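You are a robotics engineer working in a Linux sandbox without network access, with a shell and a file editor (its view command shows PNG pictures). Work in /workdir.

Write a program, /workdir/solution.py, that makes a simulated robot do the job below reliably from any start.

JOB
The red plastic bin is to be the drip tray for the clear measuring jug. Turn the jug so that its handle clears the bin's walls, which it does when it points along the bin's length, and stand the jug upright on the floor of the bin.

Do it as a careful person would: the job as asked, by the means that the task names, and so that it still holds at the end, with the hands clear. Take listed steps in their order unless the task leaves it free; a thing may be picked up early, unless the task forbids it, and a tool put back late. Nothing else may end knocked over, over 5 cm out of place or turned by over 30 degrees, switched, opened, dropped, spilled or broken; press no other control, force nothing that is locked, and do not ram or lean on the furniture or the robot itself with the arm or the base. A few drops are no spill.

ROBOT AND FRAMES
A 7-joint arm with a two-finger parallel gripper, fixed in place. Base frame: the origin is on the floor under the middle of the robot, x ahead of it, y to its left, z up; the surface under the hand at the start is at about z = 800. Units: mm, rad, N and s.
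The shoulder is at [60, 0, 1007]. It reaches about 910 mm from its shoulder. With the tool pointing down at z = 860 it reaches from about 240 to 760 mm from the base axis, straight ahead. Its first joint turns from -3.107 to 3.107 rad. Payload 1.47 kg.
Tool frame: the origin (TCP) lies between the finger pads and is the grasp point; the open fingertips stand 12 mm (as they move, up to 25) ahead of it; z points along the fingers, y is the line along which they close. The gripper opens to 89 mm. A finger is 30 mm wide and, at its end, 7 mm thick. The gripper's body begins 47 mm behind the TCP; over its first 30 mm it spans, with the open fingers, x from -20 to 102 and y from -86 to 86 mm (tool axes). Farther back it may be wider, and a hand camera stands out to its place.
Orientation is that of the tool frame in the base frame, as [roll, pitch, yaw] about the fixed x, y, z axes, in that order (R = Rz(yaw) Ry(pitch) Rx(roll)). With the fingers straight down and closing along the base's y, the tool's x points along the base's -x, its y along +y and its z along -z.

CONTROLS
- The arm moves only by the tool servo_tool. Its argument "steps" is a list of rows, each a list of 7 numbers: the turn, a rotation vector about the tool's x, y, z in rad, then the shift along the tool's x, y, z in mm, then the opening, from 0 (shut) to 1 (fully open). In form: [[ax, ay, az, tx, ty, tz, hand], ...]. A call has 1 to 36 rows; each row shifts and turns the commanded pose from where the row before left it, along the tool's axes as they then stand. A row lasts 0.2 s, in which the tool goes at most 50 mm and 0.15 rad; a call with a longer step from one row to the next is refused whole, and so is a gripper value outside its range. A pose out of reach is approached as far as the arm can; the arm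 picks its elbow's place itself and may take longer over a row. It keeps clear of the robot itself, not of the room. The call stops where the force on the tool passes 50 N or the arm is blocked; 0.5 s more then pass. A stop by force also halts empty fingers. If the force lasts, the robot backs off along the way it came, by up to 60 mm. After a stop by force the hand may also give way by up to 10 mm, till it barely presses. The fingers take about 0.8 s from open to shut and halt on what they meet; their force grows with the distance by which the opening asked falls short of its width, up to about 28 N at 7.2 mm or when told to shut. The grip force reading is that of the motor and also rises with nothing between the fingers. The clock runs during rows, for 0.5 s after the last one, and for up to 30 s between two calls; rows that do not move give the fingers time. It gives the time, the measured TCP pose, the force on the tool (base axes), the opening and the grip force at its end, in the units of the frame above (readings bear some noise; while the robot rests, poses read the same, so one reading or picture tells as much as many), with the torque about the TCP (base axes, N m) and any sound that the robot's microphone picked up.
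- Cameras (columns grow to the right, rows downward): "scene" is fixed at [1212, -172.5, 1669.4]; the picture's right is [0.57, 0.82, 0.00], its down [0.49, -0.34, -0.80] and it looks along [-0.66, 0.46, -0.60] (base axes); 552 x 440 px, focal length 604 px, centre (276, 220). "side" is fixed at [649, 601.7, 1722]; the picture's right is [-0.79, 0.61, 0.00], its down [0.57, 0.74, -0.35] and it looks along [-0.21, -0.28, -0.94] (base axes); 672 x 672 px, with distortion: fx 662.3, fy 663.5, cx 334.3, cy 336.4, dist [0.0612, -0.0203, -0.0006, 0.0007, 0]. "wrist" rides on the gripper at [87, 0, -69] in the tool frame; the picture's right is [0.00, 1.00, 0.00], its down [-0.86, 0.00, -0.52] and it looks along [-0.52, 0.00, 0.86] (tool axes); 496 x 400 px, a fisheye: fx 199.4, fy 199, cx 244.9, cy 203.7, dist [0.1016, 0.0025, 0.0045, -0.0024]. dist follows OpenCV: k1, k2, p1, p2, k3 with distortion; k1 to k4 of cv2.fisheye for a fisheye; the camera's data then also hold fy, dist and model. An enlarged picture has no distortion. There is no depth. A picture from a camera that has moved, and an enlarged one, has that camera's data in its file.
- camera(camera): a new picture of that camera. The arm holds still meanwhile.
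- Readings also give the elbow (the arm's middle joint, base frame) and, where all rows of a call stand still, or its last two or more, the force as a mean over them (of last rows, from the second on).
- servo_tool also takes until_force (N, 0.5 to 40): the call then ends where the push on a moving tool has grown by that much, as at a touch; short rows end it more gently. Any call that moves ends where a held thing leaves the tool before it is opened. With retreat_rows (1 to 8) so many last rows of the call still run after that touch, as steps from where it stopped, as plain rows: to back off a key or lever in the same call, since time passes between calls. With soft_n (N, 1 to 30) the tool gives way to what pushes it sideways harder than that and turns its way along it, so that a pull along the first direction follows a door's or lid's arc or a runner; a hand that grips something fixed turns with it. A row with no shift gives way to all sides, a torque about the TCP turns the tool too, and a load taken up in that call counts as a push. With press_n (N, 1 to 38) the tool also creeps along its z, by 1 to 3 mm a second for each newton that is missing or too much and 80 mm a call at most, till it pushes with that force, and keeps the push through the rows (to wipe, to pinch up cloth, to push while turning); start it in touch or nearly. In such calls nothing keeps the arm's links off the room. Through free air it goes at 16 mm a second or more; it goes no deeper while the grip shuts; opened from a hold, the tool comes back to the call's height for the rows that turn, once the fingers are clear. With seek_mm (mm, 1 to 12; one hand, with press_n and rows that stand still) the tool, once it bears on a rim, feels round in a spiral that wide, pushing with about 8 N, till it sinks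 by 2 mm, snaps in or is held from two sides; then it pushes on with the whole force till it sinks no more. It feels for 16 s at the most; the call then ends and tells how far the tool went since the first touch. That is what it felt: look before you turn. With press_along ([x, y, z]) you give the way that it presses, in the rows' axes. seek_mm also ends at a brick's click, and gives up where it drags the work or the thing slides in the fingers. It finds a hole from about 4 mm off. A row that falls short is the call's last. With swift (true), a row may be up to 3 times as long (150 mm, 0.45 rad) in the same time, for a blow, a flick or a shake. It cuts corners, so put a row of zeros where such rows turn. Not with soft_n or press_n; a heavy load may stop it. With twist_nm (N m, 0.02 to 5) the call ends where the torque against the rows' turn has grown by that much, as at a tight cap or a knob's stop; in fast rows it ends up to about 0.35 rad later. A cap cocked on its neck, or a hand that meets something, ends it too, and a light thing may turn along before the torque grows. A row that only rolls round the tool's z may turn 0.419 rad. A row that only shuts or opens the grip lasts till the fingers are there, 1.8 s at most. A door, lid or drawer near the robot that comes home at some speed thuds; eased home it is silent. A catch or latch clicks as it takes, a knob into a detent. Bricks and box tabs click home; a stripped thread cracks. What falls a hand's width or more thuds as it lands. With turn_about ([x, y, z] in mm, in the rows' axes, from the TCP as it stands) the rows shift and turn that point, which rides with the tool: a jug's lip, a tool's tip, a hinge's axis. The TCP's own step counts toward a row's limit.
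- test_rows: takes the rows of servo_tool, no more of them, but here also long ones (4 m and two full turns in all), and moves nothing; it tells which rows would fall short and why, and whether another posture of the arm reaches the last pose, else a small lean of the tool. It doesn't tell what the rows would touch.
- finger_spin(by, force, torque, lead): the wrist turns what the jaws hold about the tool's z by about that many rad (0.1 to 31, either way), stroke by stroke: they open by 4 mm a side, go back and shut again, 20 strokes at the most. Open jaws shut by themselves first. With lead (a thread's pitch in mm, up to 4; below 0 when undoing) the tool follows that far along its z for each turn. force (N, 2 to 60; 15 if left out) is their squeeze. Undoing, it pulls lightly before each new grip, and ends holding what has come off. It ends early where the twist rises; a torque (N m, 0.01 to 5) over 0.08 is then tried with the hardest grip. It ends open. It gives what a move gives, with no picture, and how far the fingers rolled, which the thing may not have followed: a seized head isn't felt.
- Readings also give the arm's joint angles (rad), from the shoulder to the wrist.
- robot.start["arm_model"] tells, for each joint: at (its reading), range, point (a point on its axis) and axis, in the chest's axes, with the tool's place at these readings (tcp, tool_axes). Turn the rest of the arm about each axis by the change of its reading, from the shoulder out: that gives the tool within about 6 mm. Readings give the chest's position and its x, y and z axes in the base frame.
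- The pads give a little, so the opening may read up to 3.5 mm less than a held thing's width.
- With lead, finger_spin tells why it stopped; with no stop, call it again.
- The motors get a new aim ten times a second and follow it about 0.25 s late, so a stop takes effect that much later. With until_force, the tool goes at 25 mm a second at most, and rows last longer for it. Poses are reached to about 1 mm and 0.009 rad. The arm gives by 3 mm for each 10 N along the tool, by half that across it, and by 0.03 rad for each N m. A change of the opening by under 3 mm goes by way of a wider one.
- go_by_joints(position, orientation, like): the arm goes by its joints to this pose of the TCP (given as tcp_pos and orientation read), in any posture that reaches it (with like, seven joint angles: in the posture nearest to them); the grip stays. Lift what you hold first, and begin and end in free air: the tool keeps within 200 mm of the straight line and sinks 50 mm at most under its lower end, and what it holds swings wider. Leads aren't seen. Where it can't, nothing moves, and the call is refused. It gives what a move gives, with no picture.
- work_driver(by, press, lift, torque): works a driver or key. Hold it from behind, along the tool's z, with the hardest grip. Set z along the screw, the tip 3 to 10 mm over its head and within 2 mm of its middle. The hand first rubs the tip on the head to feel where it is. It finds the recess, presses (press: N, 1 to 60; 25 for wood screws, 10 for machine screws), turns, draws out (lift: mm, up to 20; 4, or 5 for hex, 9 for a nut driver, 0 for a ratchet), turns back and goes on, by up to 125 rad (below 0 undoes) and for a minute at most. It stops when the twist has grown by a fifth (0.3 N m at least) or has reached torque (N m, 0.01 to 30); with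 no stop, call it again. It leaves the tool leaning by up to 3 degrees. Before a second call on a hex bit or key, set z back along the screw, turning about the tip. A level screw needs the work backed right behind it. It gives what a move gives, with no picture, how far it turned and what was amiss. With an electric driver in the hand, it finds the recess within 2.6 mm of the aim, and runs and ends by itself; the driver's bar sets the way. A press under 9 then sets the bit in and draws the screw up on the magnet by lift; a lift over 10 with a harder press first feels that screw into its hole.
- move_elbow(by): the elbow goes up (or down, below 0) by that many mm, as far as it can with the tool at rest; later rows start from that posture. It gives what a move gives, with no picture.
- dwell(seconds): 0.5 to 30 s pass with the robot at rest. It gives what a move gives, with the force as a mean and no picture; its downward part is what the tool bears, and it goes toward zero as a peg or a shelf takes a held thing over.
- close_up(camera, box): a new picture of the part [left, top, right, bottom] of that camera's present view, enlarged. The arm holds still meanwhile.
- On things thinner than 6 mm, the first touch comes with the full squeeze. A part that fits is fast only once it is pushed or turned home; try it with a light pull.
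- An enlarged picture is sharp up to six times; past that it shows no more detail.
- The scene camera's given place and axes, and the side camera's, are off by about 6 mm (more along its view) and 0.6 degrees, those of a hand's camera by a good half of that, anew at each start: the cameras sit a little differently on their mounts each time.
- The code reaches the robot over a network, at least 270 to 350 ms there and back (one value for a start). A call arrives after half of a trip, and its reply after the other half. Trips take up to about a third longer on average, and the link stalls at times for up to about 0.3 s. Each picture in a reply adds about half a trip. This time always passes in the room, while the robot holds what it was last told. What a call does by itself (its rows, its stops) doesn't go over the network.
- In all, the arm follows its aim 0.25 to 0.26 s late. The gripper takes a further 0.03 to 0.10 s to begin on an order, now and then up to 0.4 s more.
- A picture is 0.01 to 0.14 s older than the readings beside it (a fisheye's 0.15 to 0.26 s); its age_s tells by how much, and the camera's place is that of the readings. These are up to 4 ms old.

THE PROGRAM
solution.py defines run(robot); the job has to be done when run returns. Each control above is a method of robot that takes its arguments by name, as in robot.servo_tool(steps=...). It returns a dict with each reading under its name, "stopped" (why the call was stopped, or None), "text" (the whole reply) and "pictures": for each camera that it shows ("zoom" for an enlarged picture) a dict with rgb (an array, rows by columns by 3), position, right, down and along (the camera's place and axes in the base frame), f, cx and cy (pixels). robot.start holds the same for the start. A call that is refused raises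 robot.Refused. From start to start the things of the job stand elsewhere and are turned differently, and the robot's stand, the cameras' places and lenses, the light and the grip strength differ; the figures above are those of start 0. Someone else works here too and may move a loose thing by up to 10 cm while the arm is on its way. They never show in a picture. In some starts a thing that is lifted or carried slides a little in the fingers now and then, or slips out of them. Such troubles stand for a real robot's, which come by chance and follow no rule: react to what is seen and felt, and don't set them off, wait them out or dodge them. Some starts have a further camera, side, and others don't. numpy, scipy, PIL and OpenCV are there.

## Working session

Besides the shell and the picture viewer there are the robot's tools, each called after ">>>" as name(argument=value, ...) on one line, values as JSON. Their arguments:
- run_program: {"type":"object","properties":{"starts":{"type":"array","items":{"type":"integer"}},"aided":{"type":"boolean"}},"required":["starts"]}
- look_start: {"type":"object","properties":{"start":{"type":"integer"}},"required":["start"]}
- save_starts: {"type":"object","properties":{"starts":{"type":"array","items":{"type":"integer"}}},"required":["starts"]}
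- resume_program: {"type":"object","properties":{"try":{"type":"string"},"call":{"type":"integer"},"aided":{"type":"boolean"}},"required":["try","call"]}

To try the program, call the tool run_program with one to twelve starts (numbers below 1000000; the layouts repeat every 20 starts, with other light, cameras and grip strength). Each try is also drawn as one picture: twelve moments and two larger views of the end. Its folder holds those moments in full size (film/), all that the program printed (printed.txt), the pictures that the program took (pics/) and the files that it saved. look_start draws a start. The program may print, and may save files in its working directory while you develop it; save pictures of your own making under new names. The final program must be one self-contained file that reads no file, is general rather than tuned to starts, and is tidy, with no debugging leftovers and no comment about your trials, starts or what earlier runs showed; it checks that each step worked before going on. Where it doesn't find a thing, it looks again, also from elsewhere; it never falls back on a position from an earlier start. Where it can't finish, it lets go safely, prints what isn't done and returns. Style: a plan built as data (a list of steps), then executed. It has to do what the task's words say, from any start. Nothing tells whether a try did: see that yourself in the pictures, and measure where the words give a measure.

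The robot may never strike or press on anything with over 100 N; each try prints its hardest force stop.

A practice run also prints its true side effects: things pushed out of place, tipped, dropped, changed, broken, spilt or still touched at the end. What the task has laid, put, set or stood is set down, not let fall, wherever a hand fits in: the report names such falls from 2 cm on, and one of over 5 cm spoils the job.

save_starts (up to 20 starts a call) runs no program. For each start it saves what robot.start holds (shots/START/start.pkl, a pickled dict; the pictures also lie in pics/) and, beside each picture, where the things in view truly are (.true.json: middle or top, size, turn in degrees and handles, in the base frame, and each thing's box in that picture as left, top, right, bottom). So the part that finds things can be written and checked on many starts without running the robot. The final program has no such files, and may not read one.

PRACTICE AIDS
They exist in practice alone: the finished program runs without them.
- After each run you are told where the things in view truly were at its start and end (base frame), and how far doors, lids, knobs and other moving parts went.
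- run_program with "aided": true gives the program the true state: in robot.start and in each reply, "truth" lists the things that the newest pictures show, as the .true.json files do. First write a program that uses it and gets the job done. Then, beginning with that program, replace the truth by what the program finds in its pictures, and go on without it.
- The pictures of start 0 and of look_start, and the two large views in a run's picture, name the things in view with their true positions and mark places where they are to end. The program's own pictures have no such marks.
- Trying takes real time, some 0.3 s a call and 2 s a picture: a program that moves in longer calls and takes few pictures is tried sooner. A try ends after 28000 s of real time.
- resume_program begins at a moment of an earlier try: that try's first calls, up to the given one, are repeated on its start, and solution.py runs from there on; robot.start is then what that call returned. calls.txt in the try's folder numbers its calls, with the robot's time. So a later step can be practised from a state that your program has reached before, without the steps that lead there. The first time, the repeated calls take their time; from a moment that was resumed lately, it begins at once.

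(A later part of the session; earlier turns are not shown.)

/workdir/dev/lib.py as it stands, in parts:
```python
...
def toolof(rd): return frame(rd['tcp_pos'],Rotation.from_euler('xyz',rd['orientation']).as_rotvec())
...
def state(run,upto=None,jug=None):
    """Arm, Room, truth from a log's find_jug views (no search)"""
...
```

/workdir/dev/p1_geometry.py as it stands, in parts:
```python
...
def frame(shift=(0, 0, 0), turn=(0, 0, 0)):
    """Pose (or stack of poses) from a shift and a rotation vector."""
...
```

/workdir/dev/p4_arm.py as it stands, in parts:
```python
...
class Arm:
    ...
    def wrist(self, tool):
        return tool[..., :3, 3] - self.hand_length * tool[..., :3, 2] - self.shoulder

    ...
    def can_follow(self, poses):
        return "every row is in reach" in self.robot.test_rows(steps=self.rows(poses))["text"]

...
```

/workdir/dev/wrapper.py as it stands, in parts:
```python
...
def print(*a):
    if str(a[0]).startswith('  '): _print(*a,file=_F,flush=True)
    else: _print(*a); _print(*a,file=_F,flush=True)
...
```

```bash
cd /workdir; cut -c1-200 runs/012_start2/debug.txt; echo; cut -c1-200 runs/014_start8/debug.txt; cat dev/show.py dev/pics.py
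```

```text
  [9] search_jug 1v 0.19 [545.0, -102.0, 800.0] yaw -102 tilt 0 (3s)
  [13] search_jug 3v 0.59 [526.0, -30.0, 848.0] yaw -151 tilt 86 (19s)
  [14] fit_bin 0.69 [509.0, 344.0, 800.0] yaw 83 tilt 0 (3s)
  [15] move grasp 206 cost 8.0 effort 0.0+0.0 lean 10>10 end [510.0, -28.0, 851.0] yaw 179 tilt 86 ok True 
Moving the jug along the bench.
  [18] again 0.51 gap [1.61 0.  ]
  [21] again 0.41 gap [1.51 0.01]
  [29] search_jug 1v 0.21 [485.0, -98.0, 800.0] yaw 37 tilt 0 (3s)
  [33] search_jug 3v 0.66 [482.0, -26.0, 849.0] yaw -178 tilt 86 (18s)
  [34] fit_bin 0.65 [507.0, 343.0, 800.0] yaw 83 tilt 0 (3s)
  [35] move grasp 55 cost 0.3 effort 2.3+0.0 lean 85>11 end [520.0, 100.0, 800.0] yaw -150 tilt 0 ok True 
Moving the jug up onto its foot.
  [39] again 0.26 gap [0.98 0.  ]
  [42] again 0.23 gap [1.39 0.01]
Could not tip the jug up on its foot: stopped in row 12: the force on the tool changed by as much as was asked; the commanded pose now lies on the row's line, as far along as the tool got.
  [47] fit_held_jug 0.38 nominal 0.06 gap [12.2   0.14] (3s)
Could not lower the jug: the jug has slipped out.
  [54] search_jug 1v 0.18 [429.0, 182.0, 800.0] yaw 95 tilt 0 (3s)
  [58] search_jug 3v 0.56 [494.0, 150.0, 850.0] yaw -116 tilt 86 (17s)
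  [59] fit_bin 0.56 [509.0, 362.0, 800.0] yaw 89 tilt 0 (3s)
  [60] move grasp 137 cost 0.3 effort 2.5+0.0 lean 88>11 end [490.0, -160.0, 800.0] yaw 180 tilt 0 ok False would fall short: row 1, 2, 3, 4, 5, 6, 7, 8, 9, 10, 11, 12,
  [61] move grasp 118 cost 1.3 effort 1.5+0.0 lean 73>15 end [490.0, 120.0, 800.0] yaw -150 tilt 0 ok False would fall short: row 1, 2, 3, 4, 5, 6, 7, 8, 9, 10, 11, 12,
  [62] move grasp 136 cost 0.7 effort 2.2+0.0 lean 83>4 end [490.0, -160.0, 800.0] yaw 180 tilt 0 ok False would fall short: row 1, 2, 3, 4, 5, 6, 7, 8, 9, 10, 11, 12,
  [63] move grasp 119 cost 0.7 effort 2.2+0.0 lean 84>4 end [490.0, -160.0, 800.0] yaw 180 tilt 0 ok False would fall short: row 1, 2, 3, 4, 5, 6, 7, 8, 9, 10, 11, 12,
  [64] move grasp 157 cost 0.8 effort 2.3+0.0 lean 84>11 end [490.0, -160.0, 800.0] yaw 180 tilt 0 ok False would fall short: row 1, 2, 3, 4, 5, 6, 7, 8, 9, 10, 11, 12,
  [65] move grasp 120 cost 0.3 effort 2.8+0.0 lean 91>11 end [490.0, -160.0, 800.0] yaw 180 tilt 0 ok False would fall short: row 1, 2, 3, 4, 5, 6, 7, 8, 9, 10, 11, 12,
  [66] move grasp 135 cost 1.3 effort 1.7+0.0 lean 76>15 end [490.0, 120.0, 800.0] yaw -150 tilt 0 ok False would fall short: row 1, 2, 3, 4, 5, 6, 7, 8, 9, 10, 11, 12,
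  [67] move grasp 99 cost 1.8 effort 1.4+0.0 lean 71>15 end [490.0, 120.0, 800.0] yaw -150 tilt 0 ok False would fall short: row 1, 2, 3, 4, 5, 6, 7, 8, 9, 10, 11, 12,
  [68] move grasp 177 cost 1.3 effort 2.0+0.0 lean 81>11 end [490.0, -160.0, 800.0] yaw 180 tilt 0 ok False would fall short: row 1, 2, 3, 4, 5, 6, 7, 8, 9, 10, 11, 12,
  [69] move grasp 156 cost 1.2 effort 2.2+0.0 lean 82>4 end [490.0, 120.0, 800.0] yaw -150 tilt 0 ok False would fall short: row 1, 2, 3, 4, 5, 6, 7, 8, 9, 10, 11, 12,
  [70] move grasp 100 cost 1.2 effort 2.3+0.0 lean 85>4 end [490.0, -160.0, 800.0] yaw 180 tilt 0 ok False would fall short: row 1, 2, 3, 4, 5, 6, 7, 8, 9, 10, 11, 12,
  [71] move grasp 158 cost 1.2 effort 2.4+0.0 lean 86>20 end [490.0, -160.0, 800.0] yaw 180 tilt 0 ok False would fall short: row 1, 2, 3, 4, 5, 6, 7, 8, 9, 10, 11, 12,
  [72] move grasp 117 cost 2.8 effort 0.7+0.0 lean 62>30 end [490.0, 120.0, 800.0] yaw -150 tilt 0 ok False would fall short: row 1, 2, 3, 4, 5, 6, 7, 8, 9, 10, 11, 12,
  [73] move grasp 178 cost 1.7 effort 1.9+0.0 lean 79>20 end [490.0, -160.0, 800.0] yaw 180 tilt 0 ok False would fall short: row 1, 2, 3, 4, 5, 6, 7, 8, 9, 10, 11, 12,
  [74] move grasp 98 cost 3.3 effort 0.4+0.0 lean 57>30 end [490.0, 120.0, 800.0] yaw -150 tilt 0 ok False would fall short: row 1, 2, 3, 4, 5, 6, 7, 8, 9, 10, 11, 12,
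  [75] move grasp 176 cost 1.7 effort 2.2+0.0 lean 83>4 end [490.0, 120.0, 800.0] yaw -150 tilt 0 ok False would fall short: row 1, 2, 3, 4, 5, 6, 7, 8, 9, 10, 11, 12,
  [76] move grasp 202 cost 8.0 effort 6.8+4.0 lean 28>28 end [562.0, -160.0, 851.0] yaw -92 tilt 86 ok True 
Moving the jug along the bench.
  [79] again 0.35 gap [1.52 0.  ]
  [82] again 0.27 gap [3.56 0.03]
Could not slide the jug: stopped in row 12: the force on the tool changed by as much as was asked; the commanded pose now lies on the row's line, as far along as the tool got.
  [92] search_jug 1v 0.20 [456.0, 25.0, 800.0] yaw -58 tilt 0 (2s)
  [96] search_jug 3v 0.63 [527.0, 6.0, 850.0] yaw -106 tilt 86 (13s)
  [97] fit_bin 0.50 [510.0, 358.0, 800.0] yaw 88 tilt 0 (3s)
  [98] move grasp 137 cost 0.3 effort 2.5+0.0 lean 87>11 end [510.0, -130.0, 800.0] yaw -150 tilt 0 ok False would fall short: row 6, 7, 8, 9, 10, 11, 12, 13, 14 (row 6:
  [99] move grasp 118 cost 1.3 effort 1.5+0.0 lean 72>15 end [510.0, -130.0, 800.0] yaw -150 tilt 0 ok False would fall short: row 6, 7, 8, 9, 10, 11, 12, 13 (row 6: the
  [100] move grasp 136 cost 0.7 effort 2.2+0.0 lean 83>4 end [510.0, -130.0, 800.0] yaw -150 tilt 0 ok False would fall short: row 6, 7, 8, 9, 10, 11, 12, 13, 14 (row 6:
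  [101] move grasp 119 cost 0.7 effort 2.2+0.0 lean 83>4 end [510.0, -130.0, 800.0] yaw -150 tilt 0 ok False would fall short: row 6, 7, 8, 9, 10, 11, 12, 13, 14 (row 6:
  [102] move grasp 157 cost 0.8 effort 2.3+0.0 lean 84>11 end [510.0, -130.0, 800.0] yaw -150 tilt 0 ok False would fall short: row 6, 7, 8, 9, 10, 11, 12, 13, 14 (row 6:
  [103] move grasp 120 cost 0.3 effort 2.7+0.0 lean 91>11 end [510.0, -130.0, 800.0] yaw -150 tilt 0 ok False would fall short: row 6, 7, 8, 9, 10, 11, 12, 13, 14 (row 6:
  [104] move grasp 135 cost 1.3 effort 1.7+0.0 lean 76>15 end [510.0, -130.0, 800.0] yaw -150 tilt 0 ok False would fall short: row 6, 7, 8, 9, 10, 11, 12, 13 (row 6: the
  [105] move grasp 99 cost 1.8 effort 1.3+0.0 lean 71>15 end [510.0, -130.0, 800.0] yaw -150 tilt 0 ok False would fall short: row 6, 7, 8, 9, 10, 11, 12, 13, 14 (row 6:
  [106] move grasp 156 cost 1.2 effort 2.1+0.0 lean 82>4 end [510.0, -130.0, 800.0] yaw -150 tilt 0 ok False would fall short: row 6, 7, 8, 9, 10, 11, 12, 13, 14 (row 6:
  [107] move grasp 100 cost 1.2 effort 2.3+0.0 lean 84>4 end [510.0, -130.0, 800.0] yaw -150 tilt 0 ok False would fall short: row 6, 7, 8, 9, 10, 11, 12, 13, 14 (row 6:
  [108] move grasp 177 cost 1.3 effort 2.0+0.0 lean 80>11 end [510.0, -60.0, 800.0] yaw -150 tilt 0 ok False would fall short: row 7, 8, 9, 10, 11, 12, 13, 14 (row 7: th
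  [109] move grasp 117 cost 2.8 effort 0.7+0.0 lean 62>30 end [470.0, -190.0, 800.0] yaw -150 tilt 0 ok False would fall short: row 7, 8, 9, 10, 11, 12, 13 (row 7: the ar
  [110] move grasp 158 cost 1.2 effort 2.4+0.0 lean 86>20 end [520.0, 80.0, 800.0] yaw -120 tilt 0 ok False would fall short: row 6, 7, 8, 9, 10, 11, 12, 13, 14 (row 6:
  [111] move grasp 98 cost 3.3 effort 0.4+0.0 lean 57>30 end [510.0, -60.0, 800.0] yaw -150 tilt 0 ok False would fall short: row 8, 9, 10, 11, 12, 13 (row 8: the arm w
  [112] move grasp 155 cost 1.8 effort 2.0+0.0 lean 80>15 end [510.0, -130.0, 800.0] yaw -150 tilt 0 ok False would fall short: row 7, 8, 9, 10, 11, 12, 13, 14 (row 7: th
  [113] move grasp 176 cost 1.7 effort 2.1+0.0 lean 82>4 end [510.0, -130.0, 800.0] yaw -150 tilt 0 ok False would fall short: row 7, 8, 9, 10, 11, 12, 13, 14 (row 7: th
  [114] move grasp 202 cost 8.0 effort 8.3+5.1 lean 28>28 end [542.0, -190.0, 851.0] yaw -92 tilt 86 ok True 
Moving the jug along the bench.
  [117] again 0.38 gap [2.23 0.01]
  [120] again 0.27 gap [2.35 0.01]
  [129] search_jug 1v 0.21 [469.0, -188.0, 800.0] yaw 47 tilt 0 (1s)
  [133] search_jug 3v 0.63 [543.0, -194.0, 849.0] yaw -94 tilt 86 (7s)
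  [134] fit_bin 0.56 [511.0, 360.0, 800.0] yaw 88 tilt 0 (1s)
  [135] move grasp 147 cost 0.3 effort 1.8+0.0 lean 78>11 end [510.0, -120.0, 800.0] yaw -90 tilt 0 ok False would fall short: row 11, 12 (row 11: the arm would meet the
  [136] move grasp 167 cost 0.8 effort 2.1+0.0 lean 81>11 end [530.0, -190.0, 800.0] yaw -120 tilt 0 ok False would fall short: row 10, 11, 12 (row 10: the arm would meet
  [137] move grasp 148 cost 0.7 effort 1.6+0.0 lean 74>20 end [510.0, -120.0, 800.0] yaw -90 tilt 0 ok False would fall short: row 11, 12 (row 11: the arm would meet the
  [138] move grasp 127 cost 0.3 effort 1.7+0.0 lean 76>11 end [490.0, -250.0, 800.0] yaw -90 tilt 0 ok True 
Moving the jug up onto its foot.
  [142] again 0.28 gap [3.56 0.  ]
  [145] again 0.31 gap [1.15 0.01]
Could not lift the jug: the jug has slipped out.
  [154] search_jug 1v 0.14 [486.0, -232.0, 800.0] yaw -143 tilt 0 (1s)
  [158] search_jug 3v 0.60 [544.0, -188.0, 848.0] yaw -96 tilt 86 (7s)
  [159] fit_bin 0.57 [511.0, 359.0, 800.0] yaw 88 tilt 0 (1s)
  [160] move grasp 147 cost 0.3 effort 2.0+0.0 lean 81>11 end [510.0, -120.0, 800.0] yaw -90 tilt 0 ok False would fall short: row 10, 11, 12, 13 (row 10: the arm would 
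  [161] move grasp 146 cost 0.7 effort 2.2+0.0 lean 83>4 end [510.0, -120.0, 800.0] yaw -90 tilt 0 ok False would fall short: row 11, 12, 13 (row 11: the arm would meet
  [162] move grasp 127 cost 0.3 effort 1.8+0.0 lean 78>11 end [490.0, -250.0, 800.0] yaw -90 tilt 0 ok False would fall short: row 11, 12, 13 (row 11: the arm would meet
  [163] move grasp 167 cost 0.8 effort 2.3+0.0 lean 84>11 end [490.0, -250.0, 800.0] yaw -120 tilt 0 ok False would fall short: row 10, 11, 12, 13 (row 10: the arm would 
  [164] move grasp 148 cost 0.7 effort 2.1+0.0 lean 79>20 end [510.0, -120.0, 800.0] yaw -90 tilt 0 ok False would fall short: row 10, 11, 12, 13 (row 10: the arm would 
  [165] move grasp 166 cost 1.2 effort 2.2+0.0 lean 83>4 end [490.0, -250.0, 800.0] yaw -120 tilt 0 ok False would fall short: row 10, 11, 12, 13 (row 10: the arm would 
  [166] move grasp 168 cost 1.2 effort 2.4+0.0 lean 86>20 end [490.0, -250.0, 800.0] yaw -120 tilt 0 ok False would fall short: row 9, 10, 11, 12, 13 (row 9: the arm woul
  [167] move grasp 126 cost 0.7 effort 2.2+0.0 lean 83>4 end [490.0, -250.0, 800.0] yaw -90 tilt 0 ok False would fall short: row 11, 12 (row 11: the arm would meet the
  [168] move grasp 145 cost 1.3 effort 2.4+0.0 lean 86>15 end [490.0, -250.0, 800.0] yaw -120 tilt 0 ok True 
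Moving the jug up onto its foot.
  [171] again 0.38 gap [3.88 0.01]
  [174] again 0.26 gap [1.69 0.01]
  [179] fit_held_jug 0.30 nominal 0.13 gap [10.58  0.1 ] (1s)
  [187] search_jug 1v 0.61 [489.0, -250.0, 800.0] yaw -116 tilt 0 (1s)
  [188] fit_bin 0.59 [510.0, 362.0, 800.0] yaw 88 tilt 0 (2s)
  [189] move grasp 120 cost 0.3 effort 0.0+0.0 lean 11>11 end [511.0, 380.0, 804.0] yaw -92 tilt 0 ok True 
Moving the jug into the bin.
  [192] again 0.47 gap [1.74 0.01]
  [195] again 0.34 gap [0.34 0.01]
  [198] fit_held_jug 0.29 nominal 0.16 gap [5.88 0.04] (1s)
Could not carry and turn the jug: the jug has slipped out.
  [204] search_jug 1v 0.18 [595.0, -299.0, 800.0] yaw 12 tilt 0 (1s)
  [208] search_jug 3v 0.57 [531.0, -265.0, 850.0] yaw -117 tilt 86 (8s)
  [209] fit_bin 0.62 [509.0, 360.0, 800.0] yaw 88 tilt 0 (2s)
  [210] move grasp 206 cost 8.0 effort 4.9+4.0 lean 28>28 end [566.0, -197.0, 851.0] yaw 152 tilt 86 ok True 
Moving the jug along the bench.
  [213] again 0.39 gap [0.98 0.  ]
  [216] again 0.31 gap [0.19 0.  ]
  [225] search_jug 1v 0.23 [528.0, -259.0, 800.0] yaw 14 tilt 0 (1s)
  [229] search_jug 3v 0.64 [560.0, -193.0, 850.0] yaw 154 tilt 86 (10s)
  [230] fit_bin 0.61 [510.0, 359.0, 800.0] yaw 88 tilt 0 (2s)
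  [231] move grasp 55 cost 0.3 effort 2.5+0.0 lean 88>11 end [540.0, -210.0, 800.0] yaw 180 tilt 0 ok True 
Moving the jug up onto its foot.
  [234] again 0.29 gap [1.96 0.01]
  [237] again 0.31 gap [0.33 0.  ]
  [242] fit_held_jug 0.35 nominal 0.30 gap [1.84 0.02] (1s)
  [250] search_jug 1v 0.57 [541.0, -208.0, 800.0] yaw -180 tilt 0 (1s)
  [251] fit_bin 0.61 [508.0, 360.0, 800.0] yaw 89 tilt 0 (2s)
  [252] move grasp 120 cost 0.3 effort 0.0+0.0 lean 11>11 end [509.0, 378.0, 804.0] yaw -91 tilt 0 ok True 
Moving the jug into the bin.
  [255] again 0.44 gap [0.57 0.02]
  [258] again 0.35 gap [0.61 0.01]
  [261] fit_held_jug 0.30 nominal 0.25 gap [1.21 0.06] (1s)
  [263] fit_held_jug 0.25 nominal 0.21 gap [1.28 0.06] (2s)
  [263] fit_bin 0.62 [513.0, 360.0, 800.0] yaw 88 tilt 0 (2s)
  [271] search_jug 1v 0.43 [514.0, 379.0, 800.0] yaw -93 tilt 0 (1s)
  [272] fit_bin 0.57 [511.0, 360.0, 800.0] yaw 88 tilt 0 (2s)
Done: the jug stands in the bin, its handle along the bin's length.

  [9] search_jug 1v 0.20 [583.0, 130.0, 800.0] yaw 121 tilt 0 (1s)
  [13] search_jug 3v 0.58 [609.0, 200.0, 850.0] yaw 171 tilt 87 (9s)
  [14] fit_bin 0.58 [611.0, 360.0, 800.0] yaw 77 tilt 0 (2s)
  [15] move grasp 196 cost 8.0 effort 0.0+0.0 lean 8>8 end [510.0, 132.0, 851.0] yaw 180 tilt 86 ok True 
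Moving the jug out to a free spot.
  [18] again 0.37 gap [0.75 0.01]
  [21] again 0.30 gap [0.55 0.01]
  [24] fit_held_jug 0.28 nominal 0.14 gap [6.64 0.21] (1s)
  [33] search_jug 1v 0.18 [522.0, 58.0, 800.0] yaw -48 tilt 0 (1s)
  [37] search_jug 3v 0.65 [500.0, 130.0, 850.0] yaw -178 tilt 87 (9s)
  [38] fit_bin 0.45 [607.0, 361.0, 800.0] yaw 77 tilt 0 (2s)
  [39] move grasp 55 cost 0.3 effort 2.4+0.0 lean 85>11 end [500.0, -10.0, 800.0] yaw 180 tilt 0 ok True 
Moving the jug up onto its foot.
  [42] again 0.26 gap [1.28 0.01]
  [45] again 0.24 gap [0.87 0.02]
  [50] fit_held_jug 0.34 nominal 0.30 gap [1.34 0.02] (2s)
  [58] search_jug 1v 0.59 [501.0, -9.0, 800.0] yaw 179 tilt 0 (1s)
  [59] fit_bin 0.50 [611.0, 360.0, 800.0] yaw 77 tilt 0 (1s)
  [60] move grasp 55 cost 0.3 effort 0.0+0.0 lean 11>11 end [615.0, 378.0, 804.0] yaw -103 tilt 0 ok True 
Moving the jug into the bin.
  [63] again 0.46 gap [0.73 0.  ]
  [66] again 0.39 gap [0.5  0.01]
  [69] fit_held_jug 0.33 nominal 0.21 gap [2.1  0.08] (1s)
  [71] fit_held_jug 0.26 nominal 0.17 gap [2.19 0.01] (2s)
  [71] fit_bin 0.60 [611.0, 363.0, 800.0] yaw 77 tilt 0 (1s)
  [79] search_jug 1v 0.44 [614.0, 383.0, 800.0] yaw -106 tilt 0 (1s)
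  [80] fit_bin 0.67 [611.0, 362.0, 800.0] yaw 77 tilt 0 (2s)
Done: the jug stands in the bin, its handle along the bin's length.
import pickle,sys,glob
for d in sys.argv[1:]:
  d='runs/'+d.replace(':','_start') if ':' in d else d
  st,L=pickle.load(open(d+'/log.pkl','rb')); print('==',d,list(st['pictures']))
  for i,(n,tag,k,o) in enumerate(L):
    T=o.get('truth') or []
    j=[t for t in T if 'jug' in t['name']]; b=[t for t in T if 'reject' in t['name']]
    js=f"J{[int(v) for v in j[0]['centre']]} y{j[0]['yaw']:.0f} t{j[0]['tilt']}" if j else ''
    if b: js+=f" B{[int(v) for v in b[0].get('top',b[0].get('centre'))[:2]]} {b[0]['yaw']:.0f}"
    ex=[f'{a}:{v}' for a,v in o.items() if a not in ('stopped','text','time_s','tcp_pos','orientation','contact_force','wrist_torque','gripper_width','finger_force','joint angles','elbow','chest position','chest axes','truth','pictures') and not a.startswith('joints allow')]
    if 'tcp_pos' in o: print(i+1,tag,o['time_s'],[round(v) for v in o['tcp_pos']],'Fz',o['contact_force'][2],'w',o['gripper_width'],'q7',round(o['joint angles'][6],1),(o['stopped'] or '')[:18],js,*[e[:150] for e in ex if not e.startswith(('stopped in','mean'))])
exec(open('/workdir/dev/lib.py').read())
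run=sys.argv[1].replace(':','_start'); idx=[int(a) for a in sys.argv[2:]]
st,L=pickle.load(open(f'/workdir/runs/{run}/log.pkl','rb')); ims=[]
for i in idx:
    p=list(L[i-1][3]['pictures'].values())[0]; im=cv2.convertScaleAbs(p['rgb'][...,::-1].copy(),alpha=1.3); cv2.putText(im,f'{i} {L[i-1][1]}',(5,20),0,0.6,(0,255,255),2); ims.append(im)
sheet(ims,3,size=(400,496))
```

View /workdir/runs/012_start2/film.png

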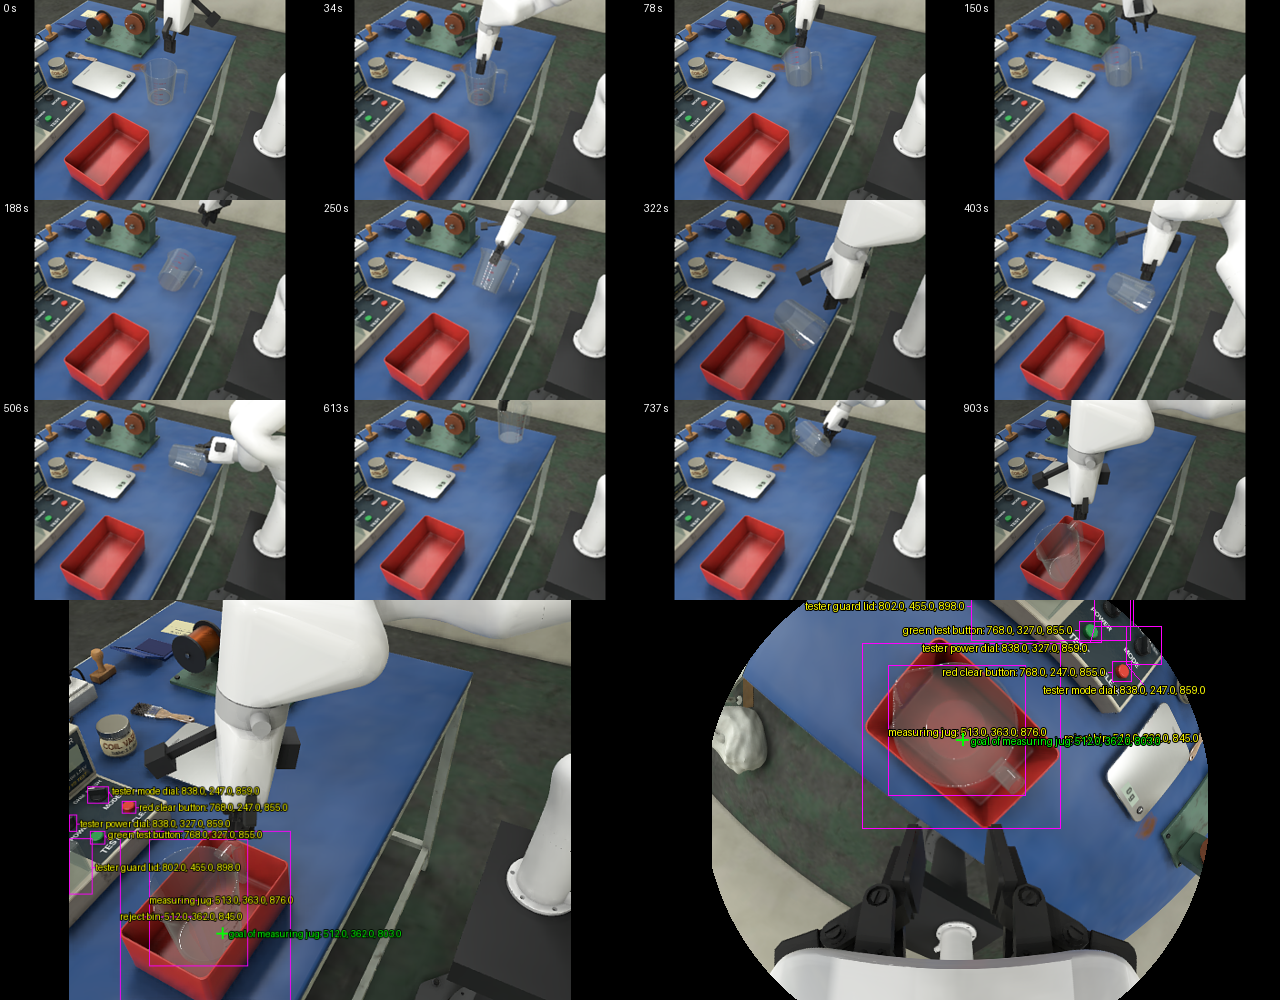

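```bash
cd /workdir; python3 dev/show.py 012:2 | grep -v find_ | cut -c1-150 | sed -n 1,140p
```

```text
== runs/012_start2 []
1  73.9 [521, -36, 1038] Fz 0.4 w 88.9 q7 -0.5  J[550, -100, 857] y-151 t86 B[508, 347] -7
16 approach 150.3 [489, -128, 1045] Fz -0.2 w 28.1 q7 0.9  J[550, -100, 857] y-151 t86 B[508, 347] -7
17 approach 155.2 [488, -127, 949] Fz 0.3 w 28.1 q7 0.9  J[550, -100, 857] y-151 t86 B[508, 347] -7
19 reach_in 158.9 [489, -126, 951] Fz 0.2 w 28.1 q7 0.9  J[550, -100, 857] y-151 t86 B[508, 347] -7
20 reach_in 162.5 [482, -134, 893] Fz 0.2 w 28.1 q7 0.9  J[550, -100, 857] y-151 t86 B[508, 347] -7
22 pinch 166.2 [482, -134, 893] Fz 0.2 w 10.3 q7 0.9  J[548, -97, 857] y-149 t86 B[508, 347] -7
23 slide 167.4 [483, -133, 896] Fz 0.4 w 10.3 q7 0.9  J[548, -97, 858] y-149 t86 B[508, 347] -7
24 slide 172.1 [418, -98, 896] Fz 0.7 w 10.3 q7 1.5  J[493, -98, 858] y-178 t87 B[508, 347] -7
25 let_go 173.5 [418, -98, 896] Fz -0.4 w 28.4 q7 1.5  J[480, -98, 855] y-178 t86 B[508, 347] -7
26 let_go 177.1 [428, -94, 956] Fz -0.4 w 28.4 q7 1.5  J[470, -99, 851] y-178 t86 B[508, 347] -7
27 let_go 179.0 [429, -94, 1043] Fz -0.1 w 28.4 q7 1.5  J[470, -99, 851] y-178 t86 B[508, 347] -7
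36 approach 222.6 [471, -215, 1074] Fz -0.3 w 48.4 q7 -0.4  J[470, -99, 851] y-178 t86 B[508, 347] -7
37 approach 224.7 [471, -215, 1074] Fz -0.7 w 48.4 q7 -0.9  J[470, -99, 851] y-178 t86 B[508, 347] -7 out of reach, approached as far as the arm can:r
38 approach 232.2 [469, -216, 916] Fz 0.8 w 48.4 q7 -1.0  J[470, -99, 851] y-178 t86 B[508, 347] -7
40 reach_in 235.8 [473, -214, 917] Fz -0.6 w 48.4 q7 -1.0  J[470, -99, 851] y-178 t86 B[508, 347] -7
41 reach_in 239.8 [471, -142, 911] Fz -0.1 w 48.4 q7 -1.1  J[470, -99, 851] y-178 t86 B[508, 347] -7
43 pinch 243.9 [471, -142, 911] Fz 0.2 w 5.8 q7 -1.1  J[471, -99, 851] y-178 t86 B[508, 347] -7
44 tip_up 249.4 [470, -49, 956] Fz 0.6 w 5.7 q7 -1.1  J[472, -51, 880] y-170 t48 B[508, 347] -7
45 tip_up 252.5 [468, -2, 956] Fz 0.4 w 5.7 q7 -1.0 stopped in row 12: J[472, -26, 884] y-167 t32 B[508, 347] -7
46 lift 254.6 [469, -3, 1075] Fz -2.2 w 5.7 q7 -0.8  J[473, -25, 1000] y-166 t32 B[508, 347] -7
48 carry 260.7 [497, 152, 1044] Fz 0.0 w 5.7 q7 -0.5  J[524, 120, 888] y-151 t19 B[508, 347] -7 heard:thud
49 lower 261.8 [497, 151, 1043] Fz -0.1 w 0.0 q7 -0.5 stopped in row 2:  J[423, 167, 849] y-116 t86 B[512, 362] -2
77 approach 341.6 [381, 64, 1048] Fz -0.6 w 28.2 q7 -0.1  J[423, 167, 848] y-116 t86 B[512, 362] -2
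78 approach 349.2 [381, 66, 883] Fz -0.2 w 28.2 q7 -0.3  J[423, 167, 848] y-116 t86 B[512, 362] -2
80 reach_in 352.6 [380, 65, 885] Fz -0.4 w 28.2 q7 -0.3  J[423, 167, 848] y-116 t86 B[512, 362] -2
81 reach_in 356.4 [389, 92, 832] Fz 1.5 w 28.2 q7 -0.4 stopped in row 14: J[423, 167, 848] y-116 t86 B[512, 362] -2
83 pinch 360.1 [389, 92, 832] Fz 1.6 w 10.0 q7 -0.4  J[425, 165, 848] y-118 t86 B[512, 362] -2
84 slide 361.3 [388, 91, 836] Fz -0.8 w 10.0 q7 -0.4  J[424, 166, 849] y-118 t86 B[512, 362] -2
85 slide 367.2 [421, -25, 836] Fz -1.5 w 10.0 q7 -0.6  J[448, 54, 849] y-110 t86 B[512, 362] -2
86 slide 370.3 [436, -70, 836] Fz -0.3 w 9.2 q7 -0.6 stopped in row 12: J[455, 11, 848] y-107 t86 B[512, 362] -2
87 slide 371.5 [435, -71, 836] Fz 0.0 w 9.2 q7 -0.6 stopped in row 2:  J[454, 11, 848] y-107 t86 B[512, 362] -2
88 let_go 372.9 [435, -70, 836] Fz 0.1 w 28.7 q7 -0.6  J[455, 11, 848] y-107 t86 B[512, 362] -2
89 let_go 376.5 [432, -99, 888] Fz -0.4 w 28.7 q7 -0.6  J[455, 11, 848] y-107 t86 B[512, 362] -2
90 let_go 379.0 [432, -100, 1048] Fz -0.9 w 28.7 q7 -0.5  J[455, 11, 848] y-107 t86 B[512, 362] -2
115 approach 420.5 [429, -96, 1050] Fz 0.2 w 28.7 q7 -0.7  J[455, 11, 848] y-107 t86 B[512, 362] -2
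116 approach 428.4 [430, -97, 884] Fz -0.2 w 28.7 q7 -0.9  J[455, 11, 848] y-107 t86 B[512, 362] -2
118 reach_in 431.2 [431, -97, 883] Fz -1.0 w 28.7 q7 -0.9  J[455, 11, 848] y-107 t86 B[512, 362] -2
119 reach_in 435.0 [434, -68, 832] Fz 1.1 w 28.7 q7 -1.0 stopped in row 14: J[455, 11, 848] y-107 t86 B[512, 362] -2
121 pinch 438.3 [434, -68, 832] Fz 0.3 w 10.2 q7 -1.0  J[456, 10, 848] y-108 t86 B[512, 362] -2
122 slide 439.5 [433, -69, 837] Fz -0.2 w 10.2 q7 -1.0  J[456, 12, 849] y-108 t86 B[512, 362] -2
123 slide 444.9 [450, -179, 836] Fz 2.8 w 10.2 q7 -1.2  J[463, -96, 849] y-101 t87 B[512, 362] -2
124 slide 450.4 [468, -287, 836] Fz -0.3 w 10.2 q7 -1.3  J[471, -204, 849] y-94 t87 B[512, 362] -2
125 let_go 451.8 [468, -287, 836] Fz 0.2 w 28.5 q7 -1.3  J[472, -205, 848] y-94 t86 B[512, 362] -2
126 let_go 455.4 [473, -315, 889] Fz -0.1 w 28.5 q7 -1.2  J[472, -205, 848] y-94 t86 B[512, 362] -2
127 let_go 457.8 [471, -312, 1049] Fz -0.1 w 28.5 q7 -1.1  J[472, -205, 848] y-94 t86 B[512, 362] -2
139 approach 486.4 [354, -231, 1094] Fz -0.1 w 48.2 q7 0.6  J[472, -205, 848] y-94 t86 B[512, 362] -2
140 approach 491.3 [352, -230, 997] Fz 0.4 w 48.2 q7 0.3  J[472, -205, 848] y-94 t86 B[512, 362] -2
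141 approach 496.1 [350, -228, 901] Fz 0.4 w 48.2 q7 -0.1  J[472, -205, 848] y-94 t86 B[512, 362] -2
143 reach_in 498.7 [356, -230, 902] Fz -1.1 w 48.2 q7 -0.1  J[472, -205, 848] y-94 t86 B[512, 362] -2
144 reach_in 502.7 [431, -233, 896] Fz -0.7 w 48.2 q7 -0.0  J[472, -205, 848] y-94 t86 B[512, 362] -2
146 pinch 505.6 [430, -233, 896] Fz -0.8 w 5.9 q7 -0.0  J[471, -208, 849] y-93 t86 B[512, 362] -2
147 tip_up 511.1 [514, -235, 944] Fz -1.3 w 6.4 q7 0.9  J[516, -210, 882] y-109 t47 B[512, 362] -2
148 tip_up 516.3 [607, -238, 933] Fz -2.4 w 6.1 q7 1.5  J[571, -211, 882] y-116 t11 B[512, 362] -2
149 lift 518.3 [606, -237, 1054] Fz -0.5 w 0.0 q7 1.6  J[464, -196, 856] y-98 t82 B[512, 362] -2
169 approach 579.3 [354, -185, 1076] Fz -0.3 w 48.7 q7 -0.3  J[471, -196, 851] y-96 t86 B[512, 362] -2
170 approach 586.9 [357, -183, 916] Fz 0.9 w 48.7 q7 -1.0  J[471, -196, 851] y-96 t86 B[512, 362] -2
172 reach_in 589.3 [358, -184, 915] Fz 0.2 w 48.7 q7 -1.0  J[471, -196, 851] y-96 t86 B[512, 362] -2
173 reach_in 593.3 [431, -190, 912] Fz 0.0 w 48.7 q7 -1.0  J[471, -196, 851] y-96 t86 B[512, 362] -2
175 pinch 596.4 [431, -190, 912] Fz 0.1 w 6.6 q7 -1.0  J[470, -195, 852] y-97 t85 B[512, 362] -2
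176 tip_up 601.8 [524, -196, 959] Fz -0.8 w 6.6 q7 0.1  J[521, -198, 884] y-104 t48 B[512, 362] -2
177 tip_up 607.1 [620, -203, 940] Fz 0.4 w 6.6 q7 1.5  J[574, -199, 879] y-108 t11 B[512, 362] -2
178 lift 609.1 [620, -202, 1056] Fz -1.6 w 6.6 q7 1.5  J[575, -198, 990] y-108 t12 B[512, 362] -2
180 carry 613.0 [540, -275, 1048] Fz -1.5 w 6.6 q7 1.6  J[483, -263, 994] y-117 t1 B[512, 362] -2
181 lower 617.8 [541, -277, 959] Fz -0.9 w 6.6 q7 1.6  J[484, -265, 905] y-117 t1 B[512, 362] -2
182 touch_down 621.6 [542, -275, 928] Fz 0.9 w 6.6 q7 1.6 stopped in row 15: J[484, -263, 873] y-117 t1 B[512, 362] -2
183 let_go 623.3 [542, -275, 928] Fz -0.3 w 36.0 q7 1.6  J[483, -263, 872] y-116 t0 B[512, 362] -2
184 let_go 627.3 [543, -273, 1003] Fz 0.0 w 36.0 q7 1.6  J[483, -263, 872] y-116 t0 B[512, 362] -2
185 let_go 628.7 [543, -274, 1043] Fz 0.1 w 36.0 q7 1.6  J[483, -263, 872] y-116 t0 B[512, 362] -2
190 approach 640.2 [528, -291, 1042] Fz 0.0 w 48.5 q7 -1.3  J[483, -263, 872] y-116 t0 B[512, 362] -2
191 approach 643.3 [527, -292, 993] Fz 0.4 w 48.5 q7 -1.3  J[483, -263, 872] y-116 t0 B[512, 362] -2
193 reach_in 645.7 [527, -292, 993] Fz -0.1 w 48.5 q7 -1.3  J[483, -263, 872] y-116 t0 B[512, 362] -2
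194 reach_in 649.7 [527, -292, 918] Fz 0.8 w 48.5 q7 -1.3  J[483, -263, 872] y-116 t0 B[512, 362] -2
196 pinch 652.9 [527, -292, 918] Fz 0.0 w 6.0 q7 -1.3  J[484, -264, 873] y-117 t1 B[512, 362] -2
197 lift 654.9 [527, -293, 1038] Fz -1.4 w 6.0 q7 -1.3  J[484, -264, 989] y-117 t1 B[512, 362] -2
199 carry 659.0 [536, -157, 1040] Fz 0.6 w 0.0 q7 -1.2 stopped in row 8:  J[589, -312, 848] y-117 t86 B[512, 362] -2 heard:thud
211 approach 722.7 [532, -405, 1050] Fz -0.5 w 27.8 q7 -0.2  J[589, -312, 848] y-117 t86 B[512, 362] -2
212 approach 730.5 [531, -408, 883] Fz 0.3 w 27.8 q7 -0.3  J[589, -312, 848] y-117 t86 B[512, 362] -2
214 reach_in 733.0 [532, -406, 884] Fz -0.2 w 27.8 q7 -0.3  J[589, -312, 848] y-117 t86 B[512, 362] -2
215 reach_in 736.7 [548, -384, 832] Fz 1.6 w 27.8 q7 -0.3  J[589, -312, 848] y-117 t86 B[512, 362] -2
217 pinch 739.4 [548, -384, 831] Fz 0.2 w 10.0 q7 -0.3  J[585, -312, 849] y-115 t86 B[512, 362] -2
218 slide 740.6 [549, -384, 835] Fz -1.8 w 10.0 q7 -0.3  J[587, -311, 850] y-115 t85 B[512, 362] -2
219 slide 746.9 [469, -307, 835] Fz -0.8 w 10.0 q7 0.0  J[548, -283, 849] y-160 t86 B[512, 362] -2
220 slide 753.1 [446, -212, 836] Fz -0.2 w 10.0 q7 2.4  J[518, -252, 849] y154 t86 B[512, 362] -2
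221 let_go 754.5 [446, -212, 835] Fz 0.6 w 28.3 q7 2.4  J[516, -251, 848] y154 t86 B[512, 362] -2
222 let_go 758.1 [425, -196, 888] Fz 0.5 w 28.3 q7 1.5  J[516, -251, 848] y154 t86 B[512, 362] -2
223 let_go 760.5 [423, -197, 1049] Fz 0.7 w 28.3 q7 1.4  J[516, -251, 848] y154 t86 B[512, 362] -2
232 approach 796.5 [448, -348, 1075] Fz 0.2 w 48.4 q7 -1.0  J[516, -251, 848] y154 t86 B[512, 362] -2
233 approach 804.2 [446, -347, 912] Fz -0.4 w 48.4 q7 -1.2  J[516, -251, 848] y154 t86 B[512, 362] -2
235 reach_in 806.7 [448, -345, 912] Fz 0.5 w 48.4 q7 -1.2  J[516, -251, 848] y154 t86 B[512, 362] -2
236 reach_in 810.8 [484, -280, 906] Fz -0.5 w 48.4 q7 -1.3  J[516, -251, 848] y154 t86 B[512, 362] -2
238 pinch 814.0 [484, -281, 906] Fz 0.8 w 6.2 q7 -1.3  J[516, -251, 849] y154 t86 B[512, 362] -2
239 tip_up 819.4 [527, -202, 954] Fz -1.3 w 6.1 q7 -1.1  J[539, -213, 884] y172 t47 B[512, 362] -2
240 tip_up 824.6 [573, -118, 937] Fz -1.3 w 6.1 q7 -0.3  J[565, -165, 883] y180 t10 B[512, 362] -2
241 lift 826.6 [571, -118, 1055] Fz -1.2 w 6.1 q7 -0.4  J[563, -165, 1002] y179 t10 B[512, 362] -2
243 carry 830.2 [540, -154, 1039] Fz -1.0 w 6.1 q7 -0.4  J[528, -209, 994] y180 t1 B[512, 362] -2
244 lower 835.1 [539, -153, 950] Fz -1.0 w 6.1 q7 -0.3  J[527, -209, 906] y-180 t1 B[512, 362] -2
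245 touch_down 839.1 [539, -155, 918] Fz 0.2 w 6.1 q7 -0.2 stopped in row 16: J[527, -210, 873] y-180 t1 B[512, 362] -2
246 let_go 840.7 [539, -155, 918] Fz 0.1 w 35.9 q7 -0.2  J[527, -209, 872] y180 t0 B[512, 362] -2
247 let_go 844.7 [540, -154, 991] Fz 0.3 w 35.9 q7 -0.4  J[527, -209, 872] y180 t0 B[512, 362] -2
248 let_go 846.3 [539, -154, 1041] Fz 0.1 w 35.9 q7 -0.4  J[527, -209, 872] y180 t0 B[512, 362] -2
253 approach 854.5 [522, -261, 1044] Fz 0.2 w 48.9 q7 -0.2  J[527, -209, 872] y180 t0 B[512, 362] -2
254 approach 857.7 [520, -261, 992] Fz 0.6 w 48.9 q7 -0.2  J[527, -209, 872] y180 t0 B[512, 362] -2
256 reach_in 860.2 [520, -260, 992] Fz 0.3 w 48.9 q7 -0.2  J[527, -209, 872] y180 t0 B[512, 362] -2
257 reach_in 864.3 [521, -261, 919] Fz -0.4 w 48.9 q7 -0.1  J[527, -209, 872] y180 t0 B[512, 362] -2
259 pinch 867.2 [521, -262, 919] Fz -0.4 w 5.8 q7 -0.1  J[527, -210, 873] y179 t0 B[512, 362] -2
260 lift 869.2 [522, -260, 1037] Fz -1.3 w 5.8 q7 -0.2  J[528, -209, 991] y179 t0 B[512, 362] -2
262 carry 877.6 [562, 357, 1042] Fz -2.2 w 5.8 q7 -0.3  J[511, 364, 995] y-92 t0 B[512, 362] -2
264 line_up 882.6 [566, 355, 1039] Fz -1.1 w 5.8 q7 -0.3  J[514, 362, 992] y-92 t1 B[512, 362] -2
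265 lower 887.3 [567, 356, 952] Fz -1.9 w 5.8 q7 -0.3  J[515, 364, 906] y-92 t1 B[512, 362] -2
266 touch_down 891.2 [566, 355, 923] Fz 0.6 w 5.8 q7 -0.3 stopped in row 15: J[514, 363, 877] y-92 t1 B[512, 362] -2
267 let_go 892.8 [566, 355, 923] Fz -0.2 w 36.2 q7 -0.3  J[513, 363, 876] y-93 t0 B[512, 362] -2
268 let_go 896.8 [565, 356, 996] Fz 0.0 w 36.2 q7 -0.3  J[513, 363, 876] y-93 t0 B[512, 362] -2
269 let_go 898.2 [566, 356, 1042] Fz -0.2 w 36.2 q7 -0.3  J[513, 363, 876] y-93 t0 B[512, 362] -2
```

```bash
cd /workdir; cat > /tmp/t5.py <<'E'
exec(open('/workdir/dev/lib.py').read())
arm,views,T,L=state('012_start2')
import re
rd=None
for i,(n,tag,k,o) in enumerate(L):
    if 'tcp_pos' in o: rd=o
    if n=='test_rows':
        P=toolof(rd); Ps=[]
        for r in k['steps']:
            P=P@frame(r[3:6],r[:3]); Ps.append(P)
        Ps=np.array(Ps); w=arm.wrist(Ps); d=norm(w,axis=1)
        j=d.argmin()
        if i%3==0 or 'every' in o['text'] or i>130: print(i+1,'min d',d.min().round(0),'row',j+1,w[j].round(0),re.sub(r'(\d+, )+','',o['text'])[:130])
for i in (36,84,85,86,43,44): print(i+1,L[i][3]['contact_force'],L[i][3]['wrist_torque'],L[i][3]['text'][:200])
E
python3 /tmp/t5.py
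```

```text
15 min d 429.0 row 25 [400. -82. 130.] every row is in reach
35 min d 401.0 row 17 [363.   5. 171.] every row is in reach
61 min d 304.0 row 12 [110. 281. -36.] would fall short: row 14 (row 1: the arm would meet the robot's body; short by 4.0 mm and 0.105 rad; another posture of the arm re
64 min d 260.0 row 13 [130. 224.  19.] would fall short: row 14 (row 1: the arm would meet the robot's body; short by 2.0 mm and 0.122 rad; another posture of the arm re
67 min d 273.0 row 12 [ 97. 252. -45.] would fall short: row 14 (row 1: the arm would meet the robot's body; short by 5.0 mm and 0.105 rad; another posture of the arm re
70 min d 245.0 row 13 [110. 218. -15.] would fall short: row 15 (row 1: the arm would meet the robot's body; short by 5.0 mm and 0.122 rad; another posture of the arm re
73 min d 245.0 row 12 [ 91. 223. -46.] would fall short: row 14 (row 1: the arm would meet the robot's body; short by 2.0 mm and 0.122 rad; another posture of the arm re
76 min d 300.0 row 12 [296. -21.  41.] every row is in reach
100 min d 107.0 row 11 [ 38.  79. -62.] would fall short: row 14 (row 6: the arm would meet the robot's body; short by 9.0 mm and 0.122 rad; another posture of the arm re
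103 min d 84.0 row 10 [27. 31. 73.] would fall short: row 14 (row 6: the arm would meet the robot's body; short by 15.0 mm and 0.175 rad; another posture of the arm r
106 min d 123.0 row 11 [ 44. 101. -55.] would fall short: row 14 (row 6: the arm would meet the robot's body; short by 5.0 mm and 0.105 rad; another posture of the arm re
109 min d 163.0 row 11 [ 92. 133.  13.] would fall short: row 13 (row 7: the arm would meet the robot's body; short by 5.0 mm and 0.035 rad; another posture of the arm re
112 min d 182.0 row 11 [ 69. 162. -47.] would fall short: row 14 (row 7: the arm would meet the robot's body; short by 8.0 mm and 0.157 rad; another posture of the arm re
114 min d 406.0 row 12 [ 359. -185.   41.] every row is in reach
135 min d 189.0 row 11 [  56. -176.  -42.] would fall short: row 12 (row 11: the arm would meet the robot's body; short by 109.0 mm and 0.0 rad; another posture of the arm r
136 min d 165.0 row 11 [  56. -148.  -49.] would fall short: row 12 (row 10: the arm would meet the robot's body; short by 5.0 mm and 0.052 rad; another posture of the arm r
137 min d 157.0 row 11 [  69. -139.  -24.] would fall short: row 12 (row 11: the arm would meet the robot's body; short by 123.0 mm and 0.0 rad; another posture of the arm r
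138 min d 217.0 row 11 [  54. -205.  -45.] every row is in reach
160 min d 144.0 row 11 [  59. -122.  -51.] would fall short: row 13 (row 10: the arm would meet the robot's body; short by 8.0 mm and 0.122 rad; another posture of the arm r
161 min d 182.0 row 11 [  50. -164.  -60.] would fall short: row 13 (row 11: the arm would meet the robot's body; short by 153.0 mm and 0.0 rad; another posture of the arm r
162 min d 167.0 row 11 [  56. -150.  -46.] would fall short: row 13 (row 11: the arm would meet the robot's body; short by 155.0 mm and 0.0 rad; another posture of the arm r
163 min d 131.0 row 11 [ 60. -96. -65.] would fall short: row 13 (row 10: the arm would meet the robot's body; short by 17.0 mm and 0.244 rad; another posture of the arm 
164 min d 118.0 row 11 [ 74. -81. -43.] would fall short: row 13 (row 10: the arm would meet the robot's body; short by 14.0 mm and 0.209 rad; another posture of the arm 
165 min d 160.0 row 11 [  53. -139.  -59.] would fall short: row 13 (row 10: the arm would meet the robot's body; short by 7.0 mm and 0.087 rad; another posture of the arm r
166 min d 118.0 row 11 [ 75. -55. -72.] would fall short: row 13 (row 9: the arm would meet the robot's body; short by 10.0 mm and 0.14 rad; another posture of the arm re
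167 min d 205.0 row 11 [  48. -187.  -69.] would fall short: row 12 (row 11: the arm would meet the robot's body; short by 128.0 mm and 0.0 rad; another posture of the arm r
168 min d 246.0 row 11 [  52. -228.  -74.] every row is in reach
189 min d 491.0 row 1 [ 333. -204.  298.] every row is in reach
210 min d 315.0 row 27 [ 271. -127.   96.] every row is in reach
231 min d 483.0 row 31 [ 436. -139.  155.] every row is in reach
252 min d 510.0 row 1 [ 374. -174.  299.] every row is in reach
37 [-0.5, 0.3, -0.7] [0.02, 0.02, 0.01] time_s: 224.7
tcp_pos: [471.1, -215.1, 1074.5]
orientation: [-1.658, -0.248, -0.149]
contact_force: [-0.5, 0.3, -0.7]
wrist_torque: [0.02, 0.02, 0.01]
gripper_width: 48.4
finger_force: 0.0
joint angle
85 [-0.3, 0.0, -1.5] [-0.09, 0.04, 0.01] time_s: 367.2
tcp_pos: [421.3, -24.7, 835.7]
orientation: [-2.651, 0.063, -0.274]
contact_force: [-0.3, 0.0, -1.5]
wrist_torque: [-0.09, 0.04, 0.01]
gripper_width: 10.0
finger_force: 21.1
joint angles
86 [1.1, 0.4, -0.3] [-0.01, -0.05, 0.0] time_s: 370.3
tcp_pos: [435.5, -70.3, 836.0]
orientation: [-2.65, 0.067, -0.218]
contact_force: [1.1, 0.4, -0.3]
wrist_torque: [-0.01, -0.05, 0.0]
gripper_width: 9.2
finger_force: 21.0
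joint angles: [
87 [-0.9, -0.6, 0.0] [0.01, 0.02, 0.01] time_s: 371.5
tcp_pos: [435.0, -70.6, 835.8]
orientation: [-2.648, 0.067, -0.213]
contact_force: [-0.9, -0.6, 0.0]
wrist_torque: [0.01, 0.02, 0.01]
gripper_width: 9.2
finger_force: 21.0
joint angles: 
44 [0.1, 1.0, 0.6] [0.1, 0.04, 0.0] time_s: 249.4
tcp_pos: [469.5, -48.7, 956.0]
orientation: [-2.355, -0.295, 0.045]
contact_force: [0.1, 1.0, 0.6]
wrist_torque: [0.1, 0.04, 0.0]
gripper_width: 5.7
finger_force: 20.2
joint angles: [1.8
45 [-0.8, 0.2, 0.4] [0.04, 0.04, 0.03] time_s: 252.5
tcp_pos: [468.5, -2.0, 956.1]
orientation: [-2.658, -0.276, 0.129]
contact_force: [-0.8, 0.2, 0.4]
wrist_torque: [0.04, 0.04, 0.03]
gripper_width: 5.7
finger_force: 20.5
joint angles: [1
```

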